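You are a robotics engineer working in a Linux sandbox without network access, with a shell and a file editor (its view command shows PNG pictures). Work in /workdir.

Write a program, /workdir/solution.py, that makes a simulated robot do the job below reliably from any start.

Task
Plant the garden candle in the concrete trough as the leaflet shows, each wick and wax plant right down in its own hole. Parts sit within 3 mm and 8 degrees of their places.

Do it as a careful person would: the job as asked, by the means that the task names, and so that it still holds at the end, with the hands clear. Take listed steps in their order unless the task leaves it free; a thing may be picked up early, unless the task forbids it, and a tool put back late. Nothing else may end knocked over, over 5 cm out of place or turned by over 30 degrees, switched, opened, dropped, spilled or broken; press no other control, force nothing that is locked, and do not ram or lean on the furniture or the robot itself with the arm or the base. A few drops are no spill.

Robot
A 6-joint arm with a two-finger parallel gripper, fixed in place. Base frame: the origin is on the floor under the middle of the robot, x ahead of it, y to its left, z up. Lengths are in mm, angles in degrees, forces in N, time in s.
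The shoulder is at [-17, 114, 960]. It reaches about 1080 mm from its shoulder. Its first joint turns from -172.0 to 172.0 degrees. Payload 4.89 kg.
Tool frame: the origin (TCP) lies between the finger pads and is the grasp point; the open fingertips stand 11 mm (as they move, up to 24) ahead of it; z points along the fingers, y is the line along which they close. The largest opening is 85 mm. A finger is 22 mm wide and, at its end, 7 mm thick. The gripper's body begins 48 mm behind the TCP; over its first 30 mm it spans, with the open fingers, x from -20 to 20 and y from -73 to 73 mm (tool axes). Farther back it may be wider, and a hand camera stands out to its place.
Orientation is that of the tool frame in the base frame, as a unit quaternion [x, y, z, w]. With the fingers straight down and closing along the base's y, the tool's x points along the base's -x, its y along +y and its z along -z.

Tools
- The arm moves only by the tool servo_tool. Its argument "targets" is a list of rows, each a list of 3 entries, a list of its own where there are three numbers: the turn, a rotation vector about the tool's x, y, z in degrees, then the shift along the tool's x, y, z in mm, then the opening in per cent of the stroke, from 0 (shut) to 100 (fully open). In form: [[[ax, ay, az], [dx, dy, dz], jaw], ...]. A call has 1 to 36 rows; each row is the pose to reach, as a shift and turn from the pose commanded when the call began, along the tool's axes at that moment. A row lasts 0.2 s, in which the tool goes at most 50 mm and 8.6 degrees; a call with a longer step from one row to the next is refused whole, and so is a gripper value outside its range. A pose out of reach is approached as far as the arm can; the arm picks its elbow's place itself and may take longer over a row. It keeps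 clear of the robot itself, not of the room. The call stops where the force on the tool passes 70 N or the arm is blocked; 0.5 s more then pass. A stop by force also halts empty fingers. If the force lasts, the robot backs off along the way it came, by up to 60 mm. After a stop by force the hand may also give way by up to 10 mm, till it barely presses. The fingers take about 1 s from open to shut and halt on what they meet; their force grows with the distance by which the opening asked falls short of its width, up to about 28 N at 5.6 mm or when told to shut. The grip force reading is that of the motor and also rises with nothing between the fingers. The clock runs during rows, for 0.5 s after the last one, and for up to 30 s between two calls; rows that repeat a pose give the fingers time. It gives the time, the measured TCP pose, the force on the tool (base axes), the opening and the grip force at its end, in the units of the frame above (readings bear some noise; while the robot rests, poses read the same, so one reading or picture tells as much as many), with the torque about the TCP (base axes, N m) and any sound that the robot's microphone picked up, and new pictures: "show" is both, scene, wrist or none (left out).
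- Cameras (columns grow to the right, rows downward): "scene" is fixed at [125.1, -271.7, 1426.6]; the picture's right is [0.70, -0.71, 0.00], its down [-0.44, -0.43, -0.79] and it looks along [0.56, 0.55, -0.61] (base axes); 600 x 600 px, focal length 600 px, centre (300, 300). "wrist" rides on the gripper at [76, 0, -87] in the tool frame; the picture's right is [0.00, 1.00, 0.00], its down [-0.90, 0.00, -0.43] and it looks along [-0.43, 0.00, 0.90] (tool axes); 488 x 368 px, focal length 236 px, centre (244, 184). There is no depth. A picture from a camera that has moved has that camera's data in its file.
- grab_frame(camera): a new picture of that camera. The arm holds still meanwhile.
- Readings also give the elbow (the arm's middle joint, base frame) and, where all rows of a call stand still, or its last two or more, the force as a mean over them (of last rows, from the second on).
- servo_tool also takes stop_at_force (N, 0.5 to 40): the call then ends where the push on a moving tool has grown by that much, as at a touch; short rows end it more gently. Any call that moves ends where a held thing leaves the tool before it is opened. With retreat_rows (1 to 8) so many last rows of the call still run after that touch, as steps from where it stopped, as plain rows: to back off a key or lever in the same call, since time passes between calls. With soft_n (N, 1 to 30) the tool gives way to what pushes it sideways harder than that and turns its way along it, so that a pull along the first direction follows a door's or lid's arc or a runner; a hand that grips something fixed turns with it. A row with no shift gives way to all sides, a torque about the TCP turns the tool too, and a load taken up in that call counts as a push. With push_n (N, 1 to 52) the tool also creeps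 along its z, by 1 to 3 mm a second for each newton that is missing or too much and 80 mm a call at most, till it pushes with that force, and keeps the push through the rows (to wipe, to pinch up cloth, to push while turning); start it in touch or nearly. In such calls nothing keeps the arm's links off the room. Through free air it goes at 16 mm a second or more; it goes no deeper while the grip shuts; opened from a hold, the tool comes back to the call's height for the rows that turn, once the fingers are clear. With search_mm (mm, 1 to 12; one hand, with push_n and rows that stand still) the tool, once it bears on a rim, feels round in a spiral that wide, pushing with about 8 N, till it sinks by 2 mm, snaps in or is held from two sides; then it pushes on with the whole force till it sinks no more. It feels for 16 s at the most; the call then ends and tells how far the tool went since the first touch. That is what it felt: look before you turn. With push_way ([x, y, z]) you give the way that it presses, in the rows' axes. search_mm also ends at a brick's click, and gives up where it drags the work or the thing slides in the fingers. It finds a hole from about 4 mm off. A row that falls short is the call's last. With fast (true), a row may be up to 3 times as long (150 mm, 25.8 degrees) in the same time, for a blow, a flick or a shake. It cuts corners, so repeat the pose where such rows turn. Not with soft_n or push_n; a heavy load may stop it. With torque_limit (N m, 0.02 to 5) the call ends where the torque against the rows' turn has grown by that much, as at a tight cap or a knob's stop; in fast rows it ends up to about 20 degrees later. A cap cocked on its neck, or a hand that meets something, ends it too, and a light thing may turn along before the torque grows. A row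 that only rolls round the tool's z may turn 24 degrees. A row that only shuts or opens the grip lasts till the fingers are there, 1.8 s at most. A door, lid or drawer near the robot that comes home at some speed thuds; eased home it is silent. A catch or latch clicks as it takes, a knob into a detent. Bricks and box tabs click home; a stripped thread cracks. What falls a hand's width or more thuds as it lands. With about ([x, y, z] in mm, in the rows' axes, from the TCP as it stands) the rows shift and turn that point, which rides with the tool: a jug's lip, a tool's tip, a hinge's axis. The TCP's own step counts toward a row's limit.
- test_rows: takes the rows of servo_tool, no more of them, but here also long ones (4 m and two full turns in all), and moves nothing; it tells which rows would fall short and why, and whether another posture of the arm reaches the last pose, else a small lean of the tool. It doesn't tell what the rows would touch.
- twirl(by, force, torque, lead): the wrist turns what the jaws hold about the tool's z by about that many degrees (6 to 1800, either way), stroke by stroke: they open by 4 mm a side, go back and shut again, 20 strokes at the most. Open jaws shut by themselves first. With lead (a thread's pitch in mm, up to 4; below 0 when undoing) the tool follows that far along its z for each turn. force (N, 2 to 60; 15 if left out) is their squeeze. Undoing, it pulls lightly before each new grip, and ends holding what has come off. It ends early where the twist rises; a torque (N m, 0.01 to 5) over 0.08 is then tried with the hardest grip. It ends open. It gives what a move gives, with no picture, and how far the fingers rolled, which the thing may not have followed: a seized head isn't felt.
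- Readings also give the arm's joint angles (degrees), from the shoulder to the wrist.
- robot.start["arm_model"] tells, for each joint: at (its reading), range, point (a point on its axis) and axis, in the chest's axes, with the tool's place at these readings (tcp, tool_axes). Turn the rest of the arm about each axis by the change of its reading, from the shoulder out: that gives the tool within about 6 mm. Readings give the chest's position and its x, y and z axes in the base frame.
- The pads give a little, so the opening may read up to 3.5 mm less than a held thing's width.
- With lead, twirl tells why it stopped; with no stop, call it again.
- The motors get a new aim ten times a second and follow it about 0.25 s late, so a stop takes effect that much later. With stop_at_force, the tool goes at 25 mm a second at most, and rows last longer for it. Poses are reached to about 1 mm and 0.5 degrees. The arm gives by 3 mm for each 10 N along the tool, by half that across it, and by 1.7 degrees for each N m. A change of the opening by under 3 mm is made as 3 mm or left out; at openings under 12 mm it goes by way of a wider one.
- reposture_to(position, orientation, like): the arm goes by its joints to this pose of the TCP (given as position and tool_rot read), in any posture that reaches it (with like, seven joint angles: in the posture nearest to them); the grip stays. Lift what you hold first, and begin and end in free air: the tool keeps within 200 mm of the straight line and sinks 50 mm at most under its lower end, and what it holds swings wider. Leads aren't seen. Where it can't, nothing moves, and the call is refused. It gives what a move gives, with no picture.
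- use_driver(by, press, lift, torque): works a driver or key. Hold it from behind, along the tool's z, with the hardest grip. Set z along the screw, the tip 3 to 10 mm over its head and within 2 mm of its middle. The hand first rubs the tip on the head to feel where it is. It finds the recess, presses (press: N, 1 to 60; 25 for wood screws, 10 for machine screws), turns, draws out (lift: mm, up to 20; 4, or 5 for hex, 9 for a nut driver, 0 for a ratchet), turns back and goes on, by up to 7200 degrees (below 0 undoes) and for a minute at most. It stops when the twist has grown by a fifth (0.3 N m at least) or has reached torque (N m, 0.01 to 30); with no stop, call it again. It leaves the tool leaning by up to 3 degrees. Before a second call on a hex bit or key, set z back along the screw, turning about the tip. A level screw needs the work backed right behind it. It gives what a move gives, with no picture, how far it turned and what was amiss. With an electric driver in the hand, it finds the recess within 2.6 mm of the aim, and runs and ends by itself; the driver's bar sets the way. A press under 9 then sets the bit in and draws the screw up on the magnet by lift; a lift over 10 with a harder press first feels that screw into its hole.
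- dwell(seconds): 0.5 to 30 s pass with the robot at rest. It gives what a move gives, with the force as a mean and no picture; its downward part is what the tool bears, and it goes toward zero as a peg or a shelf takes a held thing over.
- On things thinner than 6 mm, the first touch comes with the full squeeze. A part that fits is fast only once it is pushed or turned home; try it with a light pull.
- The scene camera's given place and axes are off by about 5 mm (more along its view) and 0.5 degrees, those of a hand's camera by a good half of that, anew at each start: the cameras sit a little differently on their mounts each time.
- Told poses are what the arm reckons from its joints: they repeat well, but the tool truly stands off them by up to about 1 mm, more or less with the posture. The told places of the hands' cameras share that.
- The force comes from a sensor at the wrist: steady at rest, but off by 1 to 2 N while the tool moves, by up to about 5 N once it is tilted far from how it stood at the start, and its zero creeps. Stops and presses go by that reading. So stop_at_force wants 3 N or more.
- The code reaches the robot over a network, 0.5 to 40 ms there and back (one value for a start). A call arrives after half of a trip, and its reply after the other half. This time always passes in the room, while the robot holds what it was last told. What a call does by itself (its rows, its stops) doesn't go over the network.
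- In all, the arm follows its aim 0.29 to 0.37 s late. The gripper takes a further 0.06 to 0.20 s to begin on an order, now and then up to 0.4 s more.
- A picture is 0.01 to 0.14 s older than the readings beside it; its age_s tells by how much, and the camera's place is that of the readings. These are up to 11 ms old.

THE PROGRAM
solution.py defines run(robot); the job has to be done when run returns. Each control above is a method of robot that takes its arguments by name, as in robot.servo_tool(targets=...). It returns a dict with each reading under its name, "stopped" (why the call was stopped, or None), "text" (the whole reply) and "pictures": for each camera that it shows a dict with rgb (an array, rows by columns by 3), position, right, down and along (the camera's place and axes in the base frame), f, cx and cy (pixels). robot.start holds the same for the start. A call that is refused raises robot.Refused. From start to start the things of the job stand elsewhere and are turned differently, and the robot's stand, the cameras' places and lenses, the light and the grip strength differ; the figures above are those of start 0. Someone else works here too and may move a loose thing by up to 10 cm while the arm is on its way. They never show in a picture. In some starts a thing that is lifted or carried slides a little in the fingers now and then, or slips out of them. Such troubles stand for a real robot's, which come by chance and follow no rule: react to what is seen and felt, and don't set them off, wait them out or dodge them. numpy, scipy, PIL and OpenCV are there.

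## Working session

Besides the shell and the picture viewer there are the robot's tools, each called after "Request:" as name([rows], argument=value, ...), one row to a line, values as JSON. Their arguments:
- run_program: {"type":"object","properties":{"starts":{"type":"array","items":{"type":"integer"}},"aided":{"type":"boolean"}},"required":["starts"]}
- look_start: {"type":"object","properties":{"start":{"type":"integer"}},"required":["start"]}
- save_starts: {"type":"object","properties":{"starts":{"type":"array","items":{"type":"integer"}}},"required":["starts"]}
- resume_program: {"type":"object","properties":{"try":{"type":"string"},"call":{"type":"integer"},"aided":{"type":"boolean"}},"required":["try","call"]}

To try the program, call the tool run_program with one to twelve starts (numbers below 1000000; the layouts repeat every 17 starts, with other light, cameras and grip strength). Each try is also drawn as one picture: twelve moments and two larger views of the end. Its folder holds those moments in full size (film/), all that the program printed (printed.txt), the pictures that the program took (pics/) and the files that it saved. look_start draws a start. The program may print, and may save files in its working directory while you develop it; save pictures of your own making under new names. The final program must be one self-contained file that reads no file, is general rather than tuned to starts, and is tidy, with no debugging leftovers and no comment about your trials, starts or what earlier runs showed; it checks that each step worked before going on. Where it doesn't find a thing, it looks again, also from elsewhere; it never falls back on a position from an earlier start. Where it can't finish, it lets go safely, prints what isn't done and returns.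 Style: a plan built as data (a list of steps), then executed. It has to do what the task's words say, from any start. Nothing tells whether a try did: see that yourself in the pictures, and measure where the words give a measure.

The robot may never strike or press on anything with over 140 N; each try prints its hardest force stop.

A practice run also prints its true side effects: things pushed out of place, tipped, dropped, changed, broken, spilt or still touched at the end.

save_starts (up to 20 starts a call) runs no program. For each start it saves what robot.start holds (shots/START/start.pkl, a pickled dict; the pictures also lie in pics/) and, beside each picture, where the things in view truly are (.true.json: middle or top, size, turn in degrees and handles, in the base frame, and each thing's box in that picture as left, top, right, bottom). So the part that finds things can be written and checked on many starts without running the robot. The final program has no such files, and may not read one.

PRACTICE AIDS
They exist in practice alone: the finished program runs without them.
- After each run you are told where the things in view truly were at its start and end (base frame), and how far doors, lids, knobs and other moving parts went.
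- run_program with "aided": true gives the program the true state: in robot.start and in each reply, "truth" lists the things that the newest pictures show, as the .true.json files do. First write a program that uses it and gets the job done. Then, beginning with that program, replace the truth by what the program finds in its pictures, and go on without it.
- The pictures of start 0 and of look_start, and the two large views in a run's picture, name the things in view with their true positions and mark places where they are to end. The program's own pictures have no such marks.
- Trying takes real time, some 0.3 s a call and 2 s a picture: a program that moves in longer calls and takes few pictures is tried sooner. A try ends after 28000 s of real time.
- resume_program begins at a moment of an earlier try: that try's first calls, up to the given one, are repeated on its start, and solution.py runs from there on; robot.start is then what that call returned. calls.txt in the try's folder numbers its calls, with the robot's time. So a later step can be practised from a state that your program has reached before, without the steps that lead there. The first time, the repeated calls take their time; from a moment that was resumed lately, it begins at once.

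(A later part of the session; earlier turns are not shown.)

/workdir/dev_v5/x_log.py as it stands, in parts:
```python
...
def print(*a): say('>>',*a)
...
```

Request:
run_program(starts=[6800,6801,6802,6803,6804,6805,6806,6807,6808])

```text
start 6800: the program ran to its end; ended at 584 s after 226 calls; force stops 0; side effects: none; picture: runs/032_start6800/film.png
truly, at the start (base frame, mm): concrete candle trough middle [816.0, 220.0, 763.0], turned -95.0 degrees; tall wax cactus middle [687.0, 313.0, 775.0], turned 107.0 degrees; purple wax rosette middle [606.0, -72.0, 759.0], turned 71.0 degrees; round wax cactus middle [966.0, 495.0, 764.0], turned -84.0 degrees; orange wax rosette middle [646.0, 401.0, 759.0], turned -171.0 degrees; pink wax bloom middle [589.0, 205.0, 759.0], turned 123.0 degrees; teal wax rosette middle [745.0, -61.0, 756.0], turned -35.0 degrees; yellow wax bloom middle [659.0, 195.0, 759.0], turned -174.0 degrees; wooden tube wick middle [733.0, 532.0, 771.0], turned -84.0 degrees; wooden tube wick middle [739.0, 475.0, 771.0], turned -84.0 degrees
truly, at the end (base frame, mm): concrete candle trough middle [770.0, 264.0, 763.0], turned -94.0 degrees; tall wax cactus middle [803.0, 342.0, 803.0], turned 92.0 degrees; purple wax rosette middle [798.0, 289.0, 787.0], turned 102.0 degrees; round wax cactus middle [795.0, 235.0, 792.0], turned 36.0 degrees; orange wax rosette middle [791.0, 182.0, 787.0], turned -171.0 degrees; pink wax bloom middle [751.0, 358.0, 787.0], turned -117.0 degrees; teal wax rosette middle [744.0, 266.0, 787.0], turned 15.0 degrees; yellow wax bloom middle [738.0, 173.0, 787.0], turned 171.0 degrees; wooden tube wick middle [753.0, 219.0, 792.0], turned -19.0 degrees; wooden tube wick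 middle [759.0, 312.0, 792.0], turned -101.0 degrees
truly, parts that move: brown carton left wall turns from 90 (shut) to 0 (open) degrees: 2 at the start, 2 to 2 on the way, 2 at the end; brown carton left bottom flap turns from 90 (shut) to 0 (open) degrees: 0 at the start, 0 to 0 on the way, 0 at the end; brown carton left top flap turns from 90 (shut) to 0 (open) degrees: 0 at the start, 0 to 0 on the way, 0 at the end
All wicks and plants are in their holes.

start 6801: the program ran to its end; ended at 550 s after 216 calls; force stops 0; side effects: none; picture: runs/032_start6801/film.png
truly, at the start (base frame, mm): concrete candle trough middle [671.0, 257.0, 763.0], turned 88.0 degrees; tall wax cactus middle [790.0, -3.0, 775.0], turned 74.0 degrees; purple wax rosette middle [682.0, -100.0, 759.0], turned -25.0 degrees; round wax cactus middle [457.0, 259.0, 764.0], turned 101.0 degrees; orange wax rosette middle [600.0, 600.0, 759.0], turned -29.0 degrees; pink wax bloom middle [528.0, 114.0, 759.0], turned 164.0 degrees; teal wax rosette middle [530.0, 196.0, 759.0], turned 137.0 degrees; yellow wax bloom middle [499.0, 337.0, 759.0], turned 102.0 degrees; wooden tube wick middle [578.0, 495.0, 771.0], turned -90.0 degrees; wooden tube wick middle [577.0, 437.0, 771.0], turned -90.0 degrees; plant board middle [608.0, 15.0, 750.0], turned -90.0 degrees; blue taper box middle [548.0, -150.0, 753.0], turned 2.0 degrees; pink melt box middle [523.0, -235.0, 757.0], turned -4.0 degrees; white votive box middle [708.0, -205.0, 760.0], turned -82.0 degrees
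truly, at the end (base frame, mm): concrete candle trough middle [671.0, 257.0, 763.0], turned 88.0 degrees; tall wax cactus middle [642.0, 178.0, 803.0], turned 88.0 degrees; purple wax rosette middle [643.0, 231.0, 787.0], turned 35.0 degrees; round wax cactus middle [644.0, 285.0, 792.0], turned 86.0 degrees; orange wax rosette middle [646.0, 338.0, 787.0], turned 76.0 degrees; pink wax bloom middle [694.0, 164.0, 787.0], turned -106.0 degrees; teal wax rosette middle [697.0, 256.0, 787.0], turned -104.0 degrees; yellow wax bloom middle [699.0, 349.0, 787.0], turned 87.0 degrees; wooden tube wick middle [686.0, 304.0, 792.0], turned -90.0 degrees; wooden tube wick middle [684.0, 210.0, 792.0], turned -105.0 degrees; plant board middle [608.0, 15.0, 750.0], turned -90.0 degrees; plant board middle [578.0, 466.0, 750.0], turned -90.0 degrees
truly, parts that move: brown carton left bottom flap turns from 90 (shut) to 0 (open) degrees: 0 at the start, 0 to 0 on the way, 0 at the end; brown carton left wall turns from 90 (shut) to 0 (open) degrees: 2 at the start, 2 to 2 on the way, 2 at the end; brown carton left top flap turns from 90 (shut) to 0 (open) degrees: 0 at the start, 0 to 0 on the way, 0 at the end; brown carton front top flap turns from 90 (shut) to 0 (open) degrees: 0 at the start, 0 to 0 on the way, 0 at the end
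All wicks and plants are in their holes.

start 6802: the program ran to its end; ended at 607 s after 237 calls; force stops 0; side effects: none; picture: runs/032_start6802/film.png
truly, at the start (base frame, mm): concrete candle trough middle [679.0, 255.0, 763.0], turned -76.0 degrees; tall wax cactus middle [588.0, 86.0, 775.0], turned 55.0 degrees; purple wax rosette middle [601.0, 12.0, 759.0], turned -138.0 degrees; round wax cactus middle [693.0, 605.0, 764.0], turned -54.0 degrees; orange wax rosette middle [514.0, 524.0, 759.0], turned -11.0 degrees; pink wax bloom middle [513.0, 233.0, 759.0], turned 163.0 degrees; teal wax rosette middle [827.0, -158.0, 760.0], turned 4.0 degrees; yellow wax bloom middle [598.0, 562.0, 759.0], turned 115.0 degrees; wooden tube wick middle [658.0, 494.0, 771.0], turned -90.0 degrees; wooden tube wick middle [658.0, 436.0, 771.0], turned -90.0 degrees; plant board middle [658.0, 465.0, 750.0], turned -90.0 degrees
truly, at the end (base frame, mm): concrete candle trough middle [679.0, 255.0, 763.0], turned -76.0 degrees; tall wax cactus middle [686.0, 339.0, 803.0], turned 55.0 degrees; purple wax rosette middle [698.0, 288.0, 787.0], turned -138.0 degrees; round wax cactus middle [712.0, 236.0, 792.0], turned 67.0 degrees; orange wax rosette middle [724.0, 184.0, 787.0], turned -56.0 degrees; pink wax bloom middle [631.0, 340.0, 787.0], turned 164.0 degrees; teal wax rosette middle [654.0, 249.0, 787.0], turned -44.0 degrees; yellow wax bloom middle [676.0, 159.0, 787.0], turned -65.0 degrees; wooden tube wick middle [676.0, 206.0, 792.0], turned -105.0 degrees; wooden tube wick middle [655.0, 298.0, 792.0], turned -89.0 degrees; plant board middle [658.0, 465.0, 750.0], turned -90.0 degrees
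truly, parts that move: brown carton left bottom flap turns from 90 (shut) to 0 (open) degrees: 0 at the start, 0 to 0 on the way, 0 at the end; brown carton front bottom flap turns from 90 (shut) to 0 (open) degrees: 0 at the start, 0 to 0 on the way, 0 at the end; brown carton left top flap turns from 90 (shut) to 0 (open) degrees: 0 at the start, 0 to 0 on the way, 0 at the end; brown carton left wall turns from 90 (shut) to 0 (open) degrees: 2 at the start, 2 to 2 on the way, 2 at the end; brown carton front top flap turns from 90 (shut) to 0 (open) degrees: 0 at the start, 0 to 0 on the way, 0 at the end; brown carton back top flap turns from 90 (shut) to 0 (open) degrees: 0 at the start, 0 to 0 on the way, 0 at the end
All wicks and plants are in their holes.

start 6803: the program ran to its end; ended at 584 s after 229 calls; force stops 0; side effects: none; picture: runs/032_start6803/film.png
truly, at the start (base frame, mm): concrete candle trough middle [753.0, 278.0, 763.0], turned -90.0 degrees; tall wax cactus middle [576.0, 38.0, 775.0], turned 131.0 degrees; purple wax rosette middle [577.0, 207.0, 759.0], turned 170.0 degrees; round wax cactus middle [733.0, 654.0, 759.0], turned -33.0 degrees; orange wax rosette middle [597.0, 332.0, 759.0], turned -150.0 degrees; pink wax bloom middle [603.0, -31.0, 759.0], turned 126.0 degrees; teal wax rosette middle [646.0, 185.0, 759.0], turned -75.0 degrees; yellow wax bloom middle [585.0, 422.0, 759.0], turned 75.0 degrees; wooden tube wick middle [653.0, 579.0, 771.0], turned -96.0 degrees; wooden tube wick middle [647.0, 521.0, 771.0], turned -96.0 degrees; blue taper box middle [648.0, -100.0, 753.0], turned 2.0 degrees; plant board middle [708.0, 65.0, 750.0], turned -90.0 degrees; pink melt box middle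 [623.0, -185.0, 757.0], turned -4.0 degrees
truly, at the end (base frame, mm): concrete candle trough middle [753.0, 279.0, 763.0], turned -90.0 degrees; tall wax cactus middle [780.0, 359.0, 803.0], turned 146.0 degrees; purple wax rosette middle [780.0, 305.0, 787.0], turned -84.0 degrees; round wax cactus middle [780.0, 251.0, 792.0], turned -30.0 degrees; orange wax rosette middle [779.0, 199.0, 787.0], turned 75.0 degrees; pink wax bloom middle [727.0, 371.0, 787.0], turned 141.0 degrees; teal wax rosette middle [727.0, 279.0, 787.0], turned -150.0 degrees; yellow wax bloom middle [726.0, 185.0, 787.0], turned 30.0 degrees; wooden tube wick middle [739.0, 232.0, 792.0], turned -127.0 degrees; wooden tube wick middle [739.0, 325.0, 792.0], turned -110.0 degrees; plant board middle [708.0, 65.0, 750.0], turned -90.0 degrees
truly, parts that move: brown carton left bottom flap turns from 90 (shut) to 0 (open) degrees: 0 at the start, 0 to 0 on the way, 0 at the end; brown carton front bottom flap turns from 90 (shut) to 0 (open) degrees: 0 at the start, 0 to 0 on the way, 0 at the end; brown carton left wall turns from 90 (shut) to 0 (open) degrees: 2 at the start, 2 to 2 on the way, 2 at the end; brown carton left top flap turns from 90 (shut) to 0 (open) degrees: 0 at the start, 0 to 0 on the way, 0 at the end
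All wicks and plants are in their holes.

start 6804: the program ran to its end; ended at 530 s after 215 calls; force stops 0; side effects: none; picture: runs/032_start6804/film.png
truly, at the start (base frame, mm): concrete candle trough middle [617.0, 147.0, 763.0], turned 2.0 degrees; tall wax cactus middle [740.0, 251.0, 775.0], turned -100.0 degrees; purple wax rosette middle [645.0, -79.0, 759.0], turned -14.0 degrees; round wax cactus middle [615.0, 251.0, 764.0], turned 178.0 degrees; orange wax rosette middle [703.0, 306.0, 759.0], turned -14.0 degrees; pink wax bloom middle [522.0, 260.0, 759.0], turned 128.0 degrees; teal wax rosette middle [805.0, -2.0, 759.0], turned 100.0 degrees; yellow wax bloom middle [602.0, 625.0, 759.0], turned 128.0 degrees; wooden tube wick middle [573.0, 457.0, 771.0], turned -74.0 degrees; wooden tube wick middle [589.0, 401.0, 771.0], turned -74.0 degrees; plant board middle [581.0, 429.0, 750.0], turned -74.0 degrees
truly, at the end (base frame, mm): concrete candle trough middle [617.0, 147.0, 763.0], turned 2.0 degrees; tall wax cactus middle [536.0, 172.0, 803.0], turned 95.0 degrees; purple wax rosette middle [590.0, 173.0, 787.0], turned -44.0 degrees; round wax cactus middle [644.0, 175.0, 792.0], turned 179.0 degrees; orange wax rosette middle [696.0, 176.0, 787.0], turned -74.0 degrees; pink wax bloom middle [525.0, 118.0, 787.0], turned 144.0 degrees; teal wax rosette middle [618.0, 121.0, 787.0], turned 56.0 degrees; yellow wax bloom middle [711.0, 124.0, 787.0], turned 38.0 degrees; wooden tube wick middle [665.0, 134.0, 792.0], turned -104.0 degrees; wooden tube wick middle [571.0, 132.0, 792.0], turned -59.0 degrees; plant board middle [581.0, 429.0, 750.0], turned -74.0 degrees; plant board middle [658.0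, 15.0, 750.0], turned -90.0 degrees
truly, parts that move: brown carton left bottom flap turns from 90 (shut) to 0 (open) degrees: 0 at the start, 0 to 0 on the way, 0 at the end; brown carton front bottom flap turns from 90 (shut) to 0 (open) degrees: 0 at the start, 0 to 0 on the way, 0 at the end; brown carton left top flap turns from 90 (shut) to 0 (open) degrees: 0 at the start, 0 to 0 on the way, 0 at the end; brown carton left wall turns from 90 (shut) to 0 (open) degrees: 2 at the start, 2 to 2 on the way, 2 at the end
All wicks and plants are in their holes.

start 6805: the program ran to its end; ended at 526 s after 215 calls; force stops 0; side effects: none; picture: runs/032_start6805/film.png
truly, at the start (base frame, mm): concrete candle trough middle [713.0, 207.0, 763.0], turned -79.0 degrees; tall wax cactus middle [790.0, 28.0, 775.0], turned 53.0 degrees; purple wax rosette middle [533.0, 184.0, 759.0], turned -36.0 degrees; round wax cactus middle [524.0, 313.0, 764.0], turned 25.0 degrees; orange wax rosette middle [715.0, 532.0, 759.0], turned 176.0 degrees; pink wax bloom middle [515.0, -75.0, 759.0], turned 35.0 degrees; teal wax rosette middle [525.0, 37.0, 759.0], turned 169.0 degrees; yellow wax bloom middle [636.0, 519.0, 759.0], turned 81.0 degrees; wooden tube wick middle [658.0, 444.0, 771.0], turned -90.0 degrees; wooden tube wick middle [658.0, 386.0, 771.0], turned -90.0 degrees
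truly, at the end (base frame, mm): concrete candle trough middle [713.0, 207.0, 763.0], turned -79.0 degrees; tall wax cactus middle [724.0, 290.0, 803.0], turned 82.0 degrees; purple wax rosette middle [734.0, 238.0, 787.0], turned -20.0 degrees; round wax cactus middle [744.0, 186.0, 792.0], turned -95.0 degrees; orange wax rosette middle [755.0, 133.0, 787.0], turned 146.0 degrees; pink wax bloom middle [669.0, 293.0, 787.0], turned 66.0 degrees; teal wax rosette middle [688.0, 202.0, 787.0], turned 79.0 degrees; yellow wax bloom middle [705.0, 110.0, 787.0], turned -70.0 degrees; wooden tube wick middle [708.0, 158.0, 792.0], turned -120.0 degrees; wooden tube wick middle [690.0, 250.0, 792.0], turned -105.0 degrees; plant board middle [658.0, 415.0, 750.0], turned -90.0 degrees; plant board middle [658.0, -35.0, 750.0], turned -90.0 degrees
truly, parts that move: brown carton left top flap turns from 90 (shut) to 0 (open) degrees: 0 at the start, 0 to 0 on the way, 0 at the end; brown carton left wall turns from 90 (shut) to 0 (open) degrees: 2 at the start, 2 to 2 on the way, 2 at the end; brown carton left bottom flap turns from 90 (shut) to 0 (open) degrees: 0 at the start, 0 to 0 on the way, 0 at the end
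All wicks and plants are in their holes.

start 6806: the program ran to its end; ended at 537 s after 217 calls; force stops 0; side effects: none; picture: runs/032_start6806/film.png
truly, at the start (base frame, mm): concrete candle trough middle [701.0, 299.0, 763.0], turned 173.0 degrees; tall wax cactus middle [815.0, 154.0, 775.0], turned -169.0 degrees; purple wax rosette middle [730.0, 150.0, 759.0], turned 130.0 degrees; round wax cactus middle [894.0, 393.0, 764.0], turned -34.0 degrees; orange wax rosette middle [572.0, 505.0, 759.0], turned 112.0 degrees; pink wax bloom middle [566.0, -59.0, 759.0], turned -77.0 degrees; teal wax rosette middle [601.0, 160.0, 759.0], turned -105.0 degrees; yellow wax bloom middle [692.0, 631.0, 759.0], turned 162.0 degrees; wooden tube wick middle [708.0, 494.0, 771.0], turned -90.0 degrees; wooden tube wick middle [708.0, 436.0, 771.0], turned -90.0 degrees
truly, at the end (base frame, mm): concrete candle trough middle [701.0, 299.0, 763.0], turned 173.0 degrees; tall wax cactus middle [777.0, 263.0, 803.0], turned -169.0 degrees; purple wax rosette middle [724.0, 269.0, 787.0], turned 176.0 degrees; round wax cactus middle [671.0, 276.0, 792.0], turned -110.0 degrees; orange wax rosette middle [619.0, 282.0, 787.0], turned 142.0 degrees; pink wax bloom middle [796.0, 314.0, 787.0], turned -17.0 degrees; teal wax rosette middle [705.0, 325.0, 787.0], turned -26.0 degrees; yellow wax bloom middle [612.0, 336.0, 787.0], turned -138.0 degrees; wooden tube wick middle [656.0, 319.0, 792.0], turned 180.0 degrees; wooden tube wick middle [749.0, 307.0, 792.0], turned -113.0 degrees
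truly, parts that move: brown carton left bottom flap turns from 90 (shut) to 0 (open) degrees: 0 at the start, 0 to 0 on the way, 0 at the end; brown carton left wall turns from 90 (shut) to 0 (open) degrees: 2 at the start, 2 to 2 on the way, 2 at the end; brown carton left top flap turns from 90 (shut) to 0 (open) degrees: 0 at the start, 0 to 0 on the way, 0 at the end
All wicks and plants are in their holes.

start 6807: the program ran to its end; ended at 665 s after 256 calls; force stops 0; side effects: none; picture: runs/032_start6807/film.png
truly, at the start (base frame, mm): concrete candle trough middle [769.0, 260.0, 763.0], turned -90.0 degrees; tall wax cactus middle [818.0, -104.0, 775.0], turned 102.0 degrees; purple wax rosette middle [726.0, -102.0, 761.0], turned 157.0 degrees; round wax cactus middle [657.0, 208.0, 764.0], turned 145.0 degrees; orange wax rosette middle [712.0, 612.0, 759.0], turned -156.0 degrees; pink wax bloom middle [555.0, 94.0, 759.0], turned -128.0 degrees; teal wax rosette middle [809.0, 109.0, 759.0], turned 5.0 degrees; yellow wax bloom middle [557.0, 304.0, 759.0], turned -125.0 degrees; wooden tube wick middle [743.0, 512.0, 771.0], turned -82.0 degrees; wooden tube wick middle [752.0, 454.0, 771.0], turned -82.0 degrees; plant board middle [726.0, 22.0, 750.0], turned -90.0 degrees; blue taper box middle [648.0, -150.0, 753.0], turned 2.0 degrees; pink melt box middle [623.0, -235.0, 757.0], turned -4.0 degrees; white votive box middle [808.0, -205.0, 760.0], turned -82.0 degrees
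truly, at the end (base frame, mm): concrete candle trough middle [770.0, 260.0, 763.0], turned -90.0 degrees; tall wax cactus middle [796.0, 340.0, 803.0], turned 117.0 degrees; purple wax rosette middle [797.0, 287.0, 787.0], turned -105.0 degrees; round wax cactus middle [797.0, 233.0, 792.0], turned -39.0 degrees; orange wax rosette middle [797.0, 180.0, 787.0], turned -51.0 degrees; pink wax bloom middle [743.0, 353.0, 787.0], turned -157.0 degrees; teal wax rosette middle [744.0, 260.0, 787.0], turned -30.0 degrees; yellow wax bloom middle [744.0, 167.0, 787.0], turned 115.0 degrees; wooden tube wick middle [756.0, 213.0, 792.0], turned -110.0 degrees; wooden tube wick middle [755.0, 307.0, 792.0], turned -98.0 degrees
truly, parts that move: brown carton left bottom flap turns from 90 (shut) to 0 (open) degrees: 0 at the start, 0 to 0 on the way, 0 at the end; brown carton left wall turns from 90 (shut) to 0 (open) degrees: 2 at the start, 2 to 2 on the way, 2 at the end; brown carton left top flap turns from 90 (shut) to 0 (open) degrees: 0 at the start, 0 to 0 on the way, 0 at the end
All wicks and plants are in their holes.

start 6808: the program ran to its end; ended at 689 s after 271 calls; force stops 0; side effects: none; picture: runs/032_start6808/film.png
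truly, at the start (base frame, mm): concrete candle trough middle [664.0, 317.0, 763.0], turned 179.0 degrees; tall wax cactus middle [790.0, 95.0, 775.0], turned 12.0 degrees; purple wax rosette middle [663.0, 209.0, 759.0], turned 173.0 degrees; round wax cactus middle [696.0, 135.0, 764.0], turned 28.0 degrees; orange wax rosette middle [518.0, 473.0, 759.0], turned -29.0 degrees; pink wax bloom middle [523.0, 204.0, 759.0], turned 27.0 degrees; teal wax rosette middle [552.0, 115.0, 759.0], turned -111.0 degrees; yellow wax bloom middle [881.0, 496.0, 758.0], turned 83.0 degrees; wooden tube wick middle [716.0, 516.0, 771.0], turned -97.0 degrees; wooden tube wick middle [709.0, 458.0, 771.0], turned -97.0 degrees; plant board middle [713.0, 487.0, 750.0], turned -97.0 degrees
truly, at the end (base frame, mm): concrete candle trough middle [664.0, 317.0, 763.0], turned 179.0 degrees; tall wax cactus middle [744.0, 289.0, 803.0], turned 43.0 degrees; purple wax rosette middle [691.0, 290.0, 787.0], turned 136.0 degrees; round wax cactus middle [637.0, 291.0, 792.0], turned 103.0 degrees; orange wax rosette middle [583.0, 291.0, 787.0], turned 16.0 degrees; pink wax bloom middle [757.0, 341.0, 787.0], turned -79.0 degrees; teal wax rosette middle [664.0, 343.0, 787.0], turned -50.0 degrees; yellow wax bloom middle [572.0, 345.0, 787.0], turned -60.0 degrees; wooden tube wick middle [617.0, 331.0, 792.0], turned -97.0 degrees; wooden tube wick middle [711.0, 330.0, 792.0], turned -111.0 degrees; plant board middle [658.0, 15.0, 750.0], turned -90.0 degrees
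truly, parts that move: brown carton left bottom flap turns from 90 (shut) to 0 (open) degrees: 0 at the start, 0 to 0 on the way, 0 at the end; brown carton front bottom flap turns from 90 (shut) to 0 (open) degrees: 0 at the start, 0 to 0 on the way, 0 at the end; brown carton left top flap turns from 90 (shut) to 0 (open) degrees: 0 at the start, 0 to 0 on the way, 0 at the end; brown carton left wall turns from 90 (shut) to 0 (open) degrees: 2 at the start, 2 to 2 on the way, 2 at the end; brown carton front top flap turns from 90 (shut) to 0 (open) degrees: 0 at the start, 0 to 0 on the way, 0 at the end
All wicks and plants are in their holes.
```

Request:
run_program(starts=[6809,6810,6811,6812,6813,6814,6815,6816])

```text
start 6809: the program ran to its end; ended at 559 s after 220 calls; force stops 0; side effects: none; picture: runs/033_start6809/film.png
truly, at the start (base frame, mm): concrete candle trough middle [700.0, 236.0, 763.0], turned -172.0 degrees; tall wax cactus middle [880.0, 11.0, 752.0], turned 88.0 degrees; purple wax rosette middle [615.0, -13.0, 759.0], turned -104.0 degrees; round wax cactus middle [610.0, 561.0, 764.0], turned 180.0 degrees; orange wax rosette middle [775.0, 554.0, 759.0], turned -91.0 degrees; pink wax bloom middle [691.0, 88.0, 766.0], turned 93.0 degrees; teal wax rosette middle [557.0, 57.0, 759.0], turned -176.0 degrees; yellow wax bloom middle [586.0, 445.0, 759.0], turned -11.0 degrees; wooden tube wick middle [740.0, 440.0, 771.0], turned -92.0 degrees; wooden tube wick middle [738.0, 382.0, 771.0], turned -92.0 degrees; plant board middle [739.0, 411.0, 750.0], turned -92.0 degrees; plant board middle [749.0, 57.0, 750.0], turned -92.0 degrees
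truly, at the end (base frame, mm): concrete candle trough middle [700.0, 236.0, 763.0], turned -172.0 degrees; tall wax cactus middle [783.0, 222.0, 803.0], turned -166.0 degrees; purple wax rosette middle [731.0, 214.0, 787.0], turned -134.0 degrees; round wax cactus middle [677.0, 206.0, 792.0], turned 165.0 degrees; orange wax rosette middle [624.0, 198.0, 787.0], turned 28.0 degrees; pink wax bloom middle [788.0, 276.0, 787.0], turned 77.0 degrees; teal wax rosette middle [696.0, 262.0, 787.0], turned -86.0 degrees; yellow wax bloom middle [604.0, 249.0, 787.0], turned -41.0 degrees; wooden tube wick middle [651.0, 243.0, 792.0], turned -122.0 degrees; wooden tube wick middle [744.0, 257.0, 792.0], turned -92.0 degrees
truly, parts that move: brown carton left bottom flap turns from 90 (shut) to 0 (open) degrees: 0 at the start, 0 to 0 on the way, 0 at the end; brown carton front bottom flap turns from 90 (shut) to 0 (open) degrees: 0 at the start, 0 to 0 on the way, 0 at the end; brown carton left wall turns from 90 (shut) to 0 (open) degrees: 2 at the start, 2 to 2 on the way, 2 at the end; brown carton left top flap turns from 90 (shut) to 0 (open) degrees: 0 at the start, 0 to 0 on the way, 0 at the end
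All wicks and plants are in their holes.

start 6810: the program ran to its end; ended at 667 s after 251 calls; force stops 0; side effects: none; picture: runs/033_start6810/film.png
truly, at the start (base frame, mm): concrete candle trough middle [706.0, 215.0, 763.0], turned -91.0 degrees; tall wax cactus middle [610.0, 243.0, 775.0], turned -18.0 degrees; purple wax rosette middle [504.0, 220.0, 759.0], turned 170.0 degrees; round wax cactus middle [610.0, 617.0, 764.0], turned -60.0 degrees; orange wax rosette middle [531.0, 397.0, 759.0], turned -16.0 degrees; pink wax bloom middle [584.0, -103.0, 758.0], turned 24.0 degrees; teal wax rosette middle [585.0, 316.0, 759.0], turned -27.0 degrees; yellow wax bloom middle [724.0, 360.0, 759.0], turned -174.0 degrees; wooden tube wick middle [665.0, 482.0, 771.0], turned -91.0 degrees; wooden tube wick middle [664.0, 424.0, 771.0], turned -91.0 degrees; plant board middle [664.0, 453.0, 750.0], turned -91.0 degrees
truly, at the end (base frame, mm): concrete candle trough middle [706.0, 214.0, 763.0], turned -91.0 degrees; tall wax cactus middle [734.0, 294.0, 803.0], turned -17.0 degrees; purple wax rosette middle [733.0, 241.0, 787.0], turned -85.0 degrees; round wax cactus middle [732.0, 187.0, 792.0], turned 120.0 degrees; orange wax rosette middle [732.0, 134.0, 787.0], turned -61.0 degrees; pink wax bloom middle [681.0, 307.0, 787.0], turned 31.0 degrees; teal wax rosette middle [679.0, 215.0, 787.0], turned -177.0 degrees; yellow wax bloom middle [679.0, 122.0, 787.0], turned -60.0 degrees; wooden tube wick middle [692.0, 262.0, 792.0], turned -121.0 degrees; wooden tube wick middle [691.0, 167.0, 792.0], turned -106.0 degrees; plant board middle [586.0, -3.0, 750.0], turned -77.0 degrees; plant board middle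 [664.0, 453.0, 750.0], turned -91.0 degrees
truly, parts that move: brown carton left bottom flap turns from 90 (shut) to 0 (open) degrees: 0 at the start, 0 to 0 on the way, 0 at the end; brown carton front bottom flap turns from 90 (shut) to 0 (open) degrees: 0 at the start, 0 to 0 on the way, 0 at the end; brown carton left top flap turns from 90 (shut) to 0 (open) degrees: 0 at the start, 0 to 0 on the way, 0 at the end; brown carton left wall turns from 90 (shut) to 0 (open) degrees: 2 at the start, 2 to 2 on the way, 2 at the end; brown carton front top flap turns from 90 (shut) to 0 (open) degrees: 0 at the start, 0 to 0 on the way, 0 at the end
All wicks and plants are in their holes.

start 6811: the program ran to its end; ended at 722 s after 278 calls; force stops 0; side effects: none; picture: runs/033_start6811/film.png
truly, at the start (base frame, mm): concrete candle trough middle [772.0, 243.0, 763.0], turned -89.0 degrees; tall wax cactus middle [803.0, -31.0, 752.0], turned 87.0 degrees; purple wax rosette middle [606.0, 159.0, 760.0], turned -169.0 degrees; round wax cactus middle [568.0, 465.0, 764.0], turned -166.0 degrees; orange wax rosette middle [733.0, 639.0, 759.0], turned -58.0 degrees; pink wax bloom middle [651.0, 230.0, 759.0], turned 94.0 degrees; teal wax rosette middle [582.0, -80.0, 759.0], turned 11.0 degrees; yellow wax bloom middle [573.0, 307.0, 759.0], turned 30.0 degrees; wooden tube wick middle [735.0, 514.0, 771.0], turned -86.0 degrees; wooden tube wick middle [740.0, 457.0, 771.0], turned -86.0 degrees; plant board middle [671.0, 19.0, 750.0], turned -93.0 degrees; blue taper box middle [648.0, -150.0, 753.0], turned 2.0 degrees; pink melt box middle [623.0, -235.0, 757.0], turned -4.0 degrees
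truly, at the end (base frame, mm): concrete candle trough middle [772.0, 243.0, 763.0], turned -89.0 degrees; tall wax cactus middle [798.0, 323.0, 803.0], turned 135.0 degrees; purple wax rosette middle [799.0, 270.0, 787.0], turned -136.0 degrees; round wax cactus middle [799.0, 216.0, 792.0], turned 163.0 degrees; orange wax rosette middle [800.0, 163.0, 787.0], turned -121.0 degrees; pink wax bloom middle [745.0, 335.0, 787.0], turned 80.0 degrees; teal wax rosette middle [746.0, 243.0, 787.0], turned 176.0 degrees; yellow wax bloom middle [747.0, 150.0, 787.0], turned -180.0 degrees; wooden tube wick middle [759.0, 195.0, 792.0], turned -121.0 degrees; wooden tube wick middle [758.0, 290.0, 792.0], turned -101.0 degrees; plant board middle [671.0, 19.0, 750.0], turned -93.0 degrees
truly, parts that move: brown carton left bottom flap turns from 90 (shut) to 0 (open) degrees: 0 at the start, 0 to 0 on the way, 0 at the end; brown carton left wall turns from 90 (shut) to 0 (open) degrees: 2 at the start, 2 to 2 on the way, 2 at the end; brown carton left top flap turns from 90 (shut) to 0 (open) degrees: 0 at the start, 0 to 0 on the way, 0 at the end; brown carton front bottom flap turns from 90 (shut) to 0 (open) degrees: 0 at the start, 0 to 0 on the way, 0 at the end
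All wicks and plants are in their holes.

start 6812: the program ran to its end; ended at 648 s after 254 calls; force stops 0; side effects: none; picture: runs/033_start6812/film.png
truly, at the start (base frame, mm): concrete candle trough middle [544.0, 302.0, 763.0], turned 97.0 degrees; tall wax cactus middle [542.0, -16.0, 752.0], turned -13.0 degrees; purple wax rosette middle [414.0, 311.0, 759.0], turned -6.0 degrees; round wax cactus middle [661.0, 409.0, 764.0], turned -104.0 degrees; orange wax rosette middle [437.0, 603.0, 759.0], turned -35.0 degrees; pink wax bloom middle [441.0, 23.0, 759.0], turned -56.0 degrees; teal wax rosette middle [639.0, 201.0, 760.0], turned 162.0 degrees; yellow wax bloom middle [682.0, 618.0, 759.0], turned 17.0 degrees; wooden tube wick middle [558.0, 544.0, 771.0], turned -90.0 degrees; wooden tube wick middle [558.0, 486.0, 771.0], turned -90.0 degrees; plant board middle [605.0, 71.0, 750.0], turned -102.0 degrees; blue taper box middle [498.0, -100.0, 753.0], turned 2.0 degrees; garden candle leaflet middle [818.0, 292.0, 873.0], turned -90.0 degrees; white votive box middle [658.0, -155.0, 760.0], turned -82.0 degrees; pink melt box middle [473.0, -185.0, 757.0], turned -4.0 degrees
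truly, at the end (base frame, mm): concrete candle trough middle [544.0, 302.0, 763.0], turned 97.0 degrees; tall wax cactus middle [527.0, 220.0, 803.0], turned 118.0 degrees; purple wax rosette middle [521.0, 272.0, 787.0], turned 114.0 degrees; round wax cactus middle [514.0, 326.0, 792.0], turned 0.0 degrees; orange wax rosette middle [508.0, 379.0, 787.0], turned 70.0 degrees; pink wax bloom middle [581.0, 213.0, 787.0], turned 63.0 degrees; teal wax rosette middle [570.0, 305.0, 787.0], turned -179.0 degrees; yellow wax bloom middle [559.0, 398.0, 787.0], turned 16.0 degrees; wooden tube wick middle [552.0, 351.0, 792.0], turned -105.0 degrees; wooden tube wick middle [564.0, 257.0, 792.0], turned -105.0 degrees; plant board middle [605.0, 71.0, 750.0], turned -102.0 degrees; plant board middle [558.0, 515.0, 750.0], turned -90.0 degrees; blue taper box middle [498.0, -100.0, 753.0], turned 2.0 degrees; garden candle leaflet middle [818.0, 292.0, 873.0], turned -90.0 degrees
truly, parts that move: brown carton left bottom flap turns from 90 (shut) to 0 (open) degrees: 0 at the start, 0 to 0 on the way, 0 at the end; brown carton left wall turns from 90 (shut) to 0 (open) degrees: 2 at the start, 2 to 2 on the way, 2 at the end; brown carton left top flap turns from 90 (shut) to 0 (open) degrees: 0 at the start, 0 to 0 on the way, 0 at the end; brown carton front top flap turns from 90 (shut) to 0 (open) degrees: 0 at the start, 0 to 0 on the way, 0 at the end
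All wicks and plants are in their holes.

start 6813: the program ran to its end; ended at 682 s after 253 calls; force stops 0; side effects: none; picture: runs/033_start6813/film.png
truly, at the start (base frame, mm): concrete candle trough middle [723.0, 309.0, 763.0], turned -91.0 degrees; tall wax cactus middle [844.0, 280.0, 775.0], turned 103.0 degrees; purple wax rosette middle [582.0, 134.0, 759.0], turned -144.0 degrees; round wax cactus middle [581.0, 349.0, 764.0], turned -66.0 degrees; orange wax rosette middle [566.0, 425.0, 759.0], turned -118.0 degrees; pink wax bloom middle [592.0, -56.0, 758.0], turned 86.0 degrees; teal wax rosette middle [739.0, -50.0, 760.0], turned 137.0 degrees; yellow wax bloom middle [880.0, 622.0, 759.0], turned 107.0 degrees; wooden tube wick middle [711.0, 541.0, 771.0], turned -89.0 degrees; wooden tube wick middle [711.0, 483.0, 771.0], turned -89.0 degrees
truly, at the end (base frame, mm): concrete candle trough middle [723.0, 309.0, 763.0], turned -91.0 degrees; tall wax cactus middle [752.0, 388.0, 803.0], turned 88.0 degrees; purple wax rosette middle [751.0, 336.0, 787.0], turned -9.0 degrees; round wax cactus middle [750.0, 282.0, 792.0], turned -81.0 degrees; orange wax rosette middle [750.0, 228.0, 787.0], turned -58.0 degrees; pink wax bloom middle [699.0, 402.0, 787.0], turned 120.0 degrees; teal wax rosette middle [698.0, 309.0, 787.0], turned -75.0 degrees; yellow wax bloom middle [696.0, 216.0, 787.0], turned 108.0 degrees; wooden tube wick middle [709.0, 262.0, 792.0], turned -119.0 degrees; wooden tube wick middle [710.0, 356.0, 792.0], turned -104.0 degrees; plant board middle [728.0, 57.0, 750.0], turned -102.0 degrees
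truly, parts that move: brown carton left bottom flap turns from 90 (shut) to 0 (open) degrees: 0 at the start, 0 to 0 on the way, 0 at the end; brown carton front bottom flap turns from 90 (shut) to 0 (open) degrees: 0 at the start, 0 to 0 on the way, 0 at the end; brown carton left wall turns from 90 (shut) to 0 (open) degrees: 2 at the start, 2 to 2 on the way, 2 at the end; brown carton left top flap turns from 90 (shut) to 0 (open) degrees: 0 at the start, 0 to 0 on the way, 0 at the end
All wicks and plants are in their holes.

start 6814: the program ran to its end; ended at 668 s after 251 calls; force stops 0; side effects: none; picture: runs/033_start6814/film.png
truly, at the start (base frame, mm): concrete candle trough middle [612.0, 228.0, 763.0], turned -33.0 degrees; tall wax cactus middle [519.0, 56.0, 775.0], turned 22.0 degrees; purple wax rosette middle [825.0, -43.0, 760.0], turned 156.0 degrees; round wax cactus middle [775.0, 536.0, 764.0], turned 43.0 degrees; orange wax rosette middle [671.0, 555.0, 759.0], turned 45.0 degrees; pink wax bloom middle [503.0, -34.0, 759.0], turned -48.0 degrees; teal wax rosette middle [617.0, -82.0, 759.0], turned 72.0 degrees; yellow wax bloom middle [518.0, 555.0, 759.0], turned 123.0 degrees; wooden tube wick middle [643.0, 461.0, 771.0], turned -96.0 degrees; wooden tube wick middle [636.0, 403.0, 771.0], turned -96.0 degrees; plant board middle [658.0, 15.0, 750.0], turned -90.0 degrees; blue taper box middle [598.0, -150.0, 753.0], turned 2.0 degrees; white votive box middle [758.0, -205.0, 760.0], turned -82.0 degrees; pink melt box middle [573.0, -235.0, 757.0], turned -4.0 degrees; garden candle leaflet middle [911.0, 221.0, 873.0], turned -97.0 degrees
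truly, at the end (base frame, mm): concrete candle trough middle [612.0, 228.0, 763.0], turned -33.0 degrees; tall wax cactus middle [560.0, 295.0, 803.0], turned -83.0 degrees; purple wax rosette middle [604.0, 265.0, 787.0], turned 136.0 degrees; round wax cactus middle [649.0, 236.0, 792.0], turned 104.0 degrees; orange wax rosette middle [694.0, 206.0, 787.0], turned 65.0 degrees; pink wax bloom middle [520.0, 258.0, 787.0], turned -19.0 degrees; teal wax rosette middle [598.0, 206.0, 787.0], turned 13.0 degrees; yellow wax bloom middle [675.0, 155.0, 787.0], turned 153.0 degrees; wooden tube wick middle [644.0, 191.0, 792.0], turned -109.0 degrees; wooden tube wick middle [565.0, 242.0, 792.0], turned -139.0 degrees; plant board middle [639.0, 432.0, 750.0], turned -96.0 degrees; plant board middle [658.0, 15.0, 750.0], turned -90.0 degrees
truly, parts that move: brown carton left bottom flap turns from 90 (shut) to 0 (open) degrees: 0 at the start, 0 to 0 on the way, 0 at the end; brown carton front bottom flap turns from 90 (shut) to 0 (open) degrees: 0 at the start, 0 to 0 on the way, 0 at the end; brown carton left top flap turns from 90 (shut) to 0 (open) degrees: 0 at the start, 0 to 0 on the way, 0 at the end; brown carton left wall turns from 90 (shut) to 0 (open) degrees: 2 at the start, 2 to 2 on the way, 2 at the end; brown carton front top flap turns from 90 (shut) to 0 (open) degrees: 0 at the start, 0 to 0 on the way, 0 at the end
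All wicks and plants are in their holes.

start 6815: the program ran to its end; ended at 684 s after 262 calls; force stops 0; side effects: none; picture: runs/033_start6815/film.png
truly, at the start (base frame, mm): concrete candle trough middle [605.0, 393.0, 763.0], turned -165.0 degrees; tall wax cactus middle [692.0, 216.0, 775.0], turned 171.0 degrees; purple wax rosette middle [516.0, 229.0, 759.0], turned 67.0 degrees; round wax cactus middle [724.0, 667.0, 764.0], turned -103.0 degrees; orange wax rosette middle [574.0, 694.0, 759.0], turned -102.0 degrees; pink wax bloom middle [444.0, 66.0, 758.0], turned 83.0 degrees; teal wax rosette middle [666.0, 13.0, 759.0], turned -90.0 degrees; yellow wax bloom middle [723.0, 533.0, 759.0], turned -54.0 degrees; wooden tube wick middle [608.0, 594.0, 771.0], turned -90.0 degrees; plant board middle [608.0, 115.0, 750.0], turned -90.0 degrees
truly, at the end (base frame, mm): concrete candle trough middle [605.0, 393.0, 763.0], turned -165.0 degrees; tall wax cactus middle [689.0, 388.0, 803.0], turned 127.0 degrees; purple wax rosette middle [638.0, 374.0, 787.0], turned -38.0 degrees; round wax cactus middle [586.0, 360.0, 792.0], turned 64.0 degrees; orange wax rosette middle [535.0, 346.0, 787.0], turned -178.0 degrees; pink wax bloom middle [688.0, 442.0, 787.0], turned -15.0 degrees; teal wax rosette middle [598.0, 418.0, 787.0], turned -45.0 degrees; yellow wax bloom middle [508.0, 395.0, 787.0], turned 81.0 degrees; wooden tube wick middle [556.0, 394.0, 792.0], turned -90.0 degrees; wooden tube wick middle [647.0, 419.0, 792.0], turned -120.0 degrees; plant board middle [608.0, 115.0, 750.0], turned -90.0 degrees; blue taper box middle [548.0, -50.0, 753.0], turned 2.0 degrees
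truly, parts that move: brown carton left bottom flap turns from 90 (shut) to 0 (open) degrees: 0 at the start, 0 to 0 on the way, 0 at the end; brown carton front bottom flap turns from 90 (shut) to 0 (open) degrees: 0 at the start, 0 to 0 on the way, 0 at the end; brown carton left wall turns from 90 (shut) to 0 (open) degrees: 2 at the start, 2 to 2 on the way, 2 at the end; brown carton left top flap turns from 90 (shut) to 0 (open) degrees: 0 at the start, 0 to 0 on the way, 0 at the end; brown carton front top flap turns from 90 (shut) to 0 (open) degrees: 0 at the start, 0 to 0 on the way, 0 at the end
All wicks and plants are in their holes.

start 6816: the program ran to its end; ended at 578 s after 232 calls; force stops 0; side effects: none; picture: runs/033_start6816/film.png
truly, at the start (base frame, mm): concrete candle trough middle [699.0, 250.0, 763.0], turned 43.0 degrees; tall wax cactus middle [648.0, -88.0, 775.0], turned 161.0 degrees; purple wax rosette middle [723.0, 154.0, 760.0], turned -140.0 degrees; round wax cactus middle [568.0, 525.0, 764.0], turned -178.0 degrees; orange wax rosette middle [884.0, 485.0, 759.0], turned -158.0 degrees; pink wax bloom middle [795.0, -81.0, 759.0], turned 141.0 degrees; teal wax rosette middle [547.0, -17.0, 759.0], turned -28.0 degrees; yellow wax bloom middle [740.0, 593.0, 759.0], turned -120.0 degrees; wooden tube wick middle [708.0, 494.0, 771.0], turned -90.0 degrees; wooden tube wick middle [708.0, 436.0, 771.0], turned -90.0 degrees; plant board middle [715.0, 17.0, 750.0], turned -90.0 degrees; plant board middle [708.0, 465.0, 750.0], turned -90.0 degrees; blue taper box middle [648.0, -150.0, 753.0], turned 2.0 degrees; garden candle leaflet middle [993.0, 232.0, 873.0], turned -89.0 degrees
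truly, at the end (base frame, mm): concrete candle trough middle [699.0, 250.0, 763.0], turned 43.0 degrees; tall wax cactus middle [622.0, 214.0, 803.0], turned 132.0 degrees; purple wax rosette middle [661.0, 250.0, 787.0], turned -105.0 degrees; round wax cactus middle [700.0, 288.0, 792.0], turned 106.0 degrees; orange wax rosette middle [739.0, 324.0, 787.0], turned -37.0 degrees; pink wax bloom middle [649.0, 167.0, 787.0], turned -159.0 degrees; teal wax rosette middle [717.0, 231.0, 787.0], turned 62.0 degrees; yellow wax bloom middle [785.0, 295.0, 787.0], turned -76.0 degrees; wooden tube wick middle [743.0, 272.0, 792.0], turned -121.0 degrees; wooden tube wick middle [675.0, 208.0, 792.0], turned -105.0 degrees
truly, parts that move: brown carton left bottom flap turns from 90 (shut) to 0 (open) degrees: 0 at the start, 0 to 0 on the way, 0 at the end; brown carton left wall turns from 90 (shut) to 0 (open) degrees: 2 at the start, 2 to 2 on the way, 2 at the end; brown carton left top flap turns from 90 (shut) to 0 (open) degrees: 0 at the start, 0 to 0 on the way, 0 at the end; brown carton front top flap turns from 90 (shut) to 0 (open) degrees: 0 at the start, 0 to 0 on the way, 0 at the end; brown carton front bottom flap turns from 90 (shut) to 0 (open) degrees: 0 at the start, 0 to 0 on the way, 0 at the end
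All wicks and plants are in their holes.
```

```bash
cd /workdir && ls runs/032_start6800 runs/032_start6800/film; for d in runs/032_* runs/033_*; do echo "$d: $(cat $d/printed.txt | tr '\n' '|')"; done
cat > /tmp/chk.py <<'E'
import numpy as np
# start: trough(x,y,yaw); tall,purple,round,orange,pink,teal,yellow,wick,wick (x,y,z) as reported at the end
D={
6800:[(770,264,-94),(803,342,803),(798,289,787),(795,235,792),(791,182,787),(751,358,787),(744,266,787),(738,173,787),(753,219,792),(759,312,792)],
6801:[(671,257,88),(642,178,803),(643,231,787),(644,285,792),(646,338,787),(694,164,787),(697,256,787),(699,349,787),(686,304,792),(684,210,792)],
6802:[(679,255,-76),(686,339,803),(698,288,787),(712,236,792),(724,184,787),(631,340,787),(654,249,787),(676,159,787),(676,206,792),(655,298,792)],
6803:[(753,279,-90),(780,359,803),(780,305,787),(780,251,792),(779,199,787),(727,371,787),(727,279,787),(726,185,787),(739,232,792),(739,325,792)],
6804:[(617,147,2),(536,172,803),(590,173,787),(644,175,792),(696,176,787),(525,118,787),(618,121,787),(711,124,787),(665,134,792),(571,132,792)],
6805:[(713,207,-79),(724,290,803),(734,238,787),(744,186,792),(755,133,787),(669,293,787),(688,202,787),(705,110,787),(708,158,792),(690,250,792)],
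6806:[(701,299,173),(777,263,803),(724,269,787),(671,276,792),(619,282,787),(796,314,787),(705,325,787),(612,336,787),(656,319,792),(749,307,792)],
6807:[(770,260,-90),(796,340,803),(797,287,787),(797,233,792),(797,180,787),(743,353,787),(744,260,787),(744,167,787),(756,213,792),(755,307,792)],
6808:[(664,317,179),(744,289,803),(691,290,787),(637,291,792),(583,291,787),(757,341,787),(664,343,787),(572,345,787),(617,331,792),(711,330,792)],
6809:[(700,236,-172),(783,222,803),(731,214,787),(677,206,792),(624,198,787),(788,276,787),(696,262,787),(604,249,787),(651,243,792),(744,257,792)],
6810:[(706,214,-91),(734,294,803),(733,241,787),(732,187,792),(732,134,787),(681,307,787),(679,215,787),(679,122,787),(692,262,792),(691,167,792)],
6811:[(772,243,-89),(798,323,803),(799,270,787),(799,216,792),(800,163,787),(745,335,787),(746,243,787),(747,150,787),(759,195,792),(758,290,792)],
6812:[(544,302,97),(527,220,803),(521,272,787),(514,326,792),(508,379,787),(581,213,787),(570,305,787),(559,398,787),(552,351,792),(564,257,792)],
6813:[(723,309,-91),(752,388,803),(751,336,787),(750,282,792),(750,228,787),(699,402,787),(698,309,787),(696,216,787),(709,262,792),(710,356,792)],
6814:[(612,228,-33),(560,295,803),(604,265,787),(649,236,792),(694,206,787),(520,258,787),(598,206,787),(675,155,787),(644,191,792),(565,242,792)],
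6815:[(605,393,-165),(689,388,803),(638,374,787),(586,360,792),(535,346,787),(688,442,787),(598,418,787),(508,395,787),(556,394,792),(647,419,792)],
6816:[(699,250,43),(622,214,803),(661,250,787),(700,288,792),(739,324,787),(649,167,787),(717,231,787),(785,295,787),(743,272,792),(675,208,792)],
}
H=np.array([(-80,26.5),(-27,26.5),(27,26.5),(80,26.5),(-93,-26.5),(0,-26.5),(93,-26.5),(-47,-14.5),(47,-14.5)])
Z=np.array([803,787,792,787,787,787,787,792,792])
for s,r in D.items():
    x,y,a=r[0];a=np.radians(a);R=np.array([[np.cos(a),-np.sin(a)],[np.sin(a),np.cos(a)]])
    P=np.array(r[1:],float);L=(P[:,:2]-[x,y])@R
    L[7:]=L[7:][np.argsort(L[7:,0])]
    e=np.linalg.norm(L-H,axis=1)
    print(s,'max xy %.1f'%e.max(),'max dz',np.abs(P[:,2]-Z).max())
E
python /tmp/chk.py
```

```text
runs/032_start6800:
calls.txt
film
film.png
pics
printed.txt
solution.py

runs/032_start6800/film:
00_0s.png
01_28s.png
02_60s.png
03_94s.png
04_119s.png
05_155s.png
06_197s.png
07_246s.png
08_310s.png
09_394s.png
10_487s.png
11_584s.png
runs/032_start6800: All wicks and plants are in their holes.|
runs/032_start6801: All wicks and plants are in their holes.|
runs/032_start6802: All wicks and plants are in their holes.|
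runs/032_start6803: All wicks and plants are in their holes.|
runs/032_start6804: All wicks and plants are in their holes.|
runs/032_start6805: All wicks and plants are in their holes.|
runs/032_start6806: All wicks and plants are in their holes.|
runs/032_start6807: All wicks and plants are in their holes.|
runs/032_start6808: All wicks and plants are in their holes.|
runs/033_start6809: All wicks and plants are in their holes.|
runs/033_start6810: All wicks and plants are in their holes.|
runs/033_start6811: All wicks and plants are in their holes.|
runs/033_start6812: All wicks and plants are in their holes.|
runs/033_start6813: All wicks and plants are in their holes.|
runs/033_start6814: All wicks and plants are in their holes.|
runs/033_start6815: All wicks and plants are in their holes.|
runs/033_start6816: All wicks and plants are in their holes.|
6800 max xy 1.1 max dz 0.0
6801 max xy 1.7 max dz 0.0
6802 max xy 1.7 max dz 0.0
6803 max xy 1.1 max dz 0.0
6804 max xy 1.3 max dz 0.0
6805 max xy 1.0 max dz 0.0
6806 max xy 0.8 max dz 0.0
6807 max xy 0.5 max dz 0.0
6808 max xy 1.3 max dz 0.0
6809 max xy 1.1 max dz 0.0
6810 max xy 1.2 max dz 0.0
6811 max xy 1.3 max dz 0.0
6812 max xy 0.9 max dz 0.0
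6813 max xy 2.0 max dz 0.0
6814 max xy 1.6 max dz 0.0
6815 max xy 0.9 max dz 0.0
6816 max xy 1.0 max dz 0.0
```

View /workdir/runs/033_start6816/film.png

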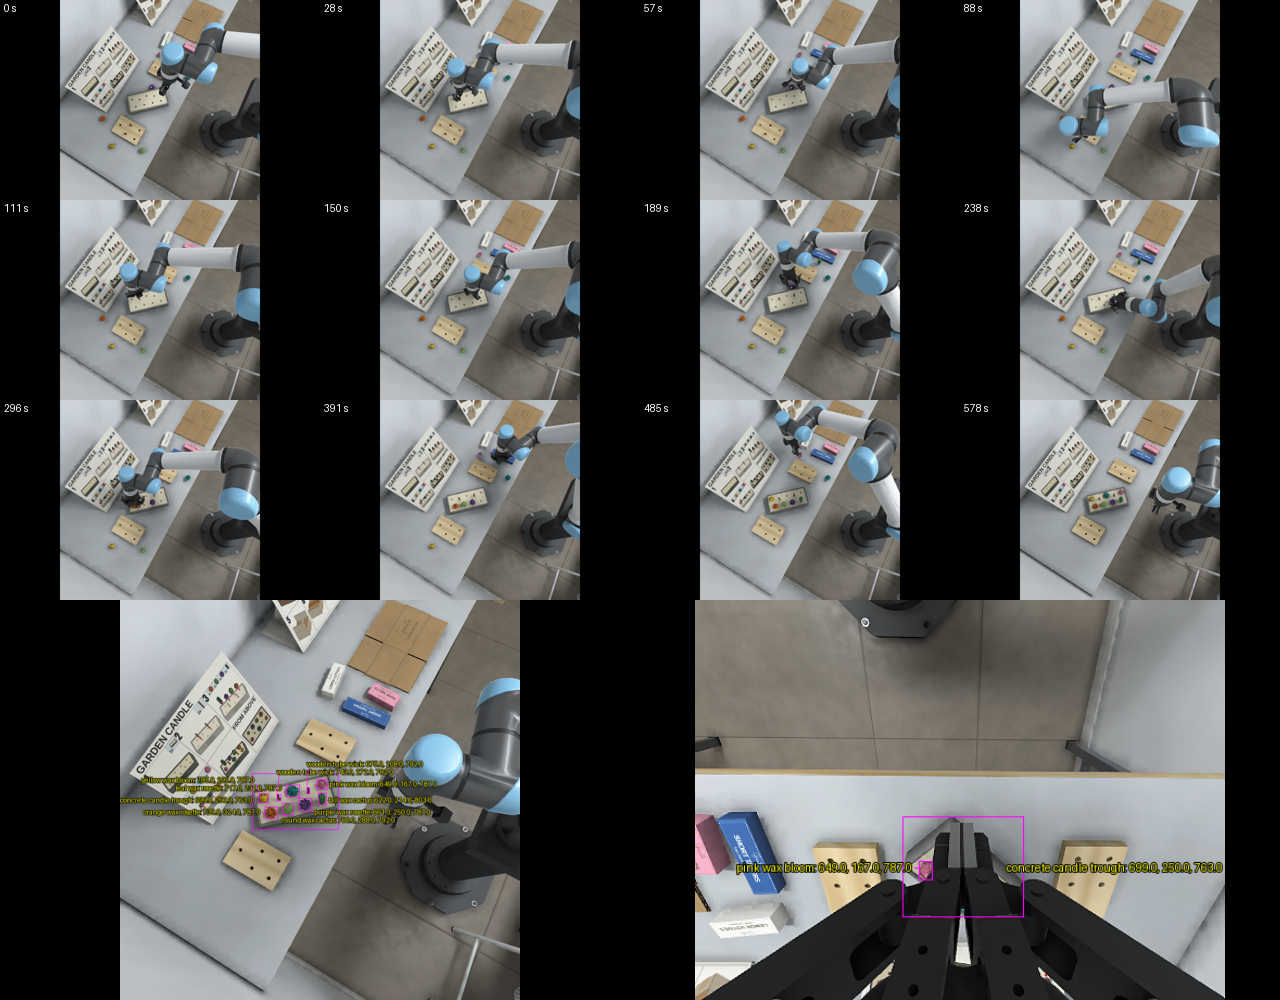

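```bash
cd /workdir && cmp solution.py runs/033_start6816/solution.py && cmp solution.py runs/032_start6800/solution.py && echo same; ls runs/033_start6816/pics | tail -6; python - <<'E'
import glob,cv2,numpy as np
ims=[]
for d in sorted(glob.glob('runs/032_*')+glob.glob('runs/033_*')):
    f=sorted(glob.glob(d+'/pics/*wrist.png'))[-1]
    im=cv2.imread(f); cv2.putText(im,d[-4:],(70,45),0,0.8,(0,0,255),2)
    ims.append(im[15:285,64:424])
while len(ims)%5: ims.append(0*ims[0])
cv2.imwrite('/tmp/ends.png',np.vstack([np.hstack(ims[i:i+5]) for i in range(0,len(ims),5)]))
fs=sorted(glob.glob('runs/032_start6800/film/*.png'))[:6]
cv2.imwrite('/tmp/f6800.png',np.vstack([np.hstack([cv2.imread(f) for f in fs[i:i+3]]) for i in (0,3)]))
E
grep -il "thud\|stopped" runs/03[23]_*/calls.txt | wc -l; head -30 runs/032_start6800/calls.txt | cut -c1-160
```

```text
same
268_wrist.json
268_wrist.png
273_wrist.json
273_wrist.png
276_wrist.json
276_wrist.png
0
1 2.1 s servo_tool
2 4.8 s servo_tool
3 7.6 s servo_tool
4 9.7 s servo_tool
5 12.6 s servo_tool
6 14.7 s servo_tool
7 17.4 s servo_tool
8 20.4 s servo_tool
9 27.7 s servo_tool
10 33.0 s servo_tool
11 38.0 s servo_tool
12 42.2 s servo_tool
13 47.2 s servo_tool
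14 50.3 s servo_tool
15 60.4 s servo_tool
16 63.1 s servo_tool
17 67.2 s servo_tool
18 69.8 s servo_tool
19 75.2 s servo_tool
20 78.0 s servo_tool
21 83.7 s servo_tool
22 88.0 s servo_tool
23 93.8 s servo_tool
24 94.9 s servo_tool
25 97.0 s servo_tool
26 98.3 s servo_tool
27 99.8 s servo_tool
28 103.8 s servo_tool
29 105.9 s servo_tool
30 110.9 s servo_tool
```

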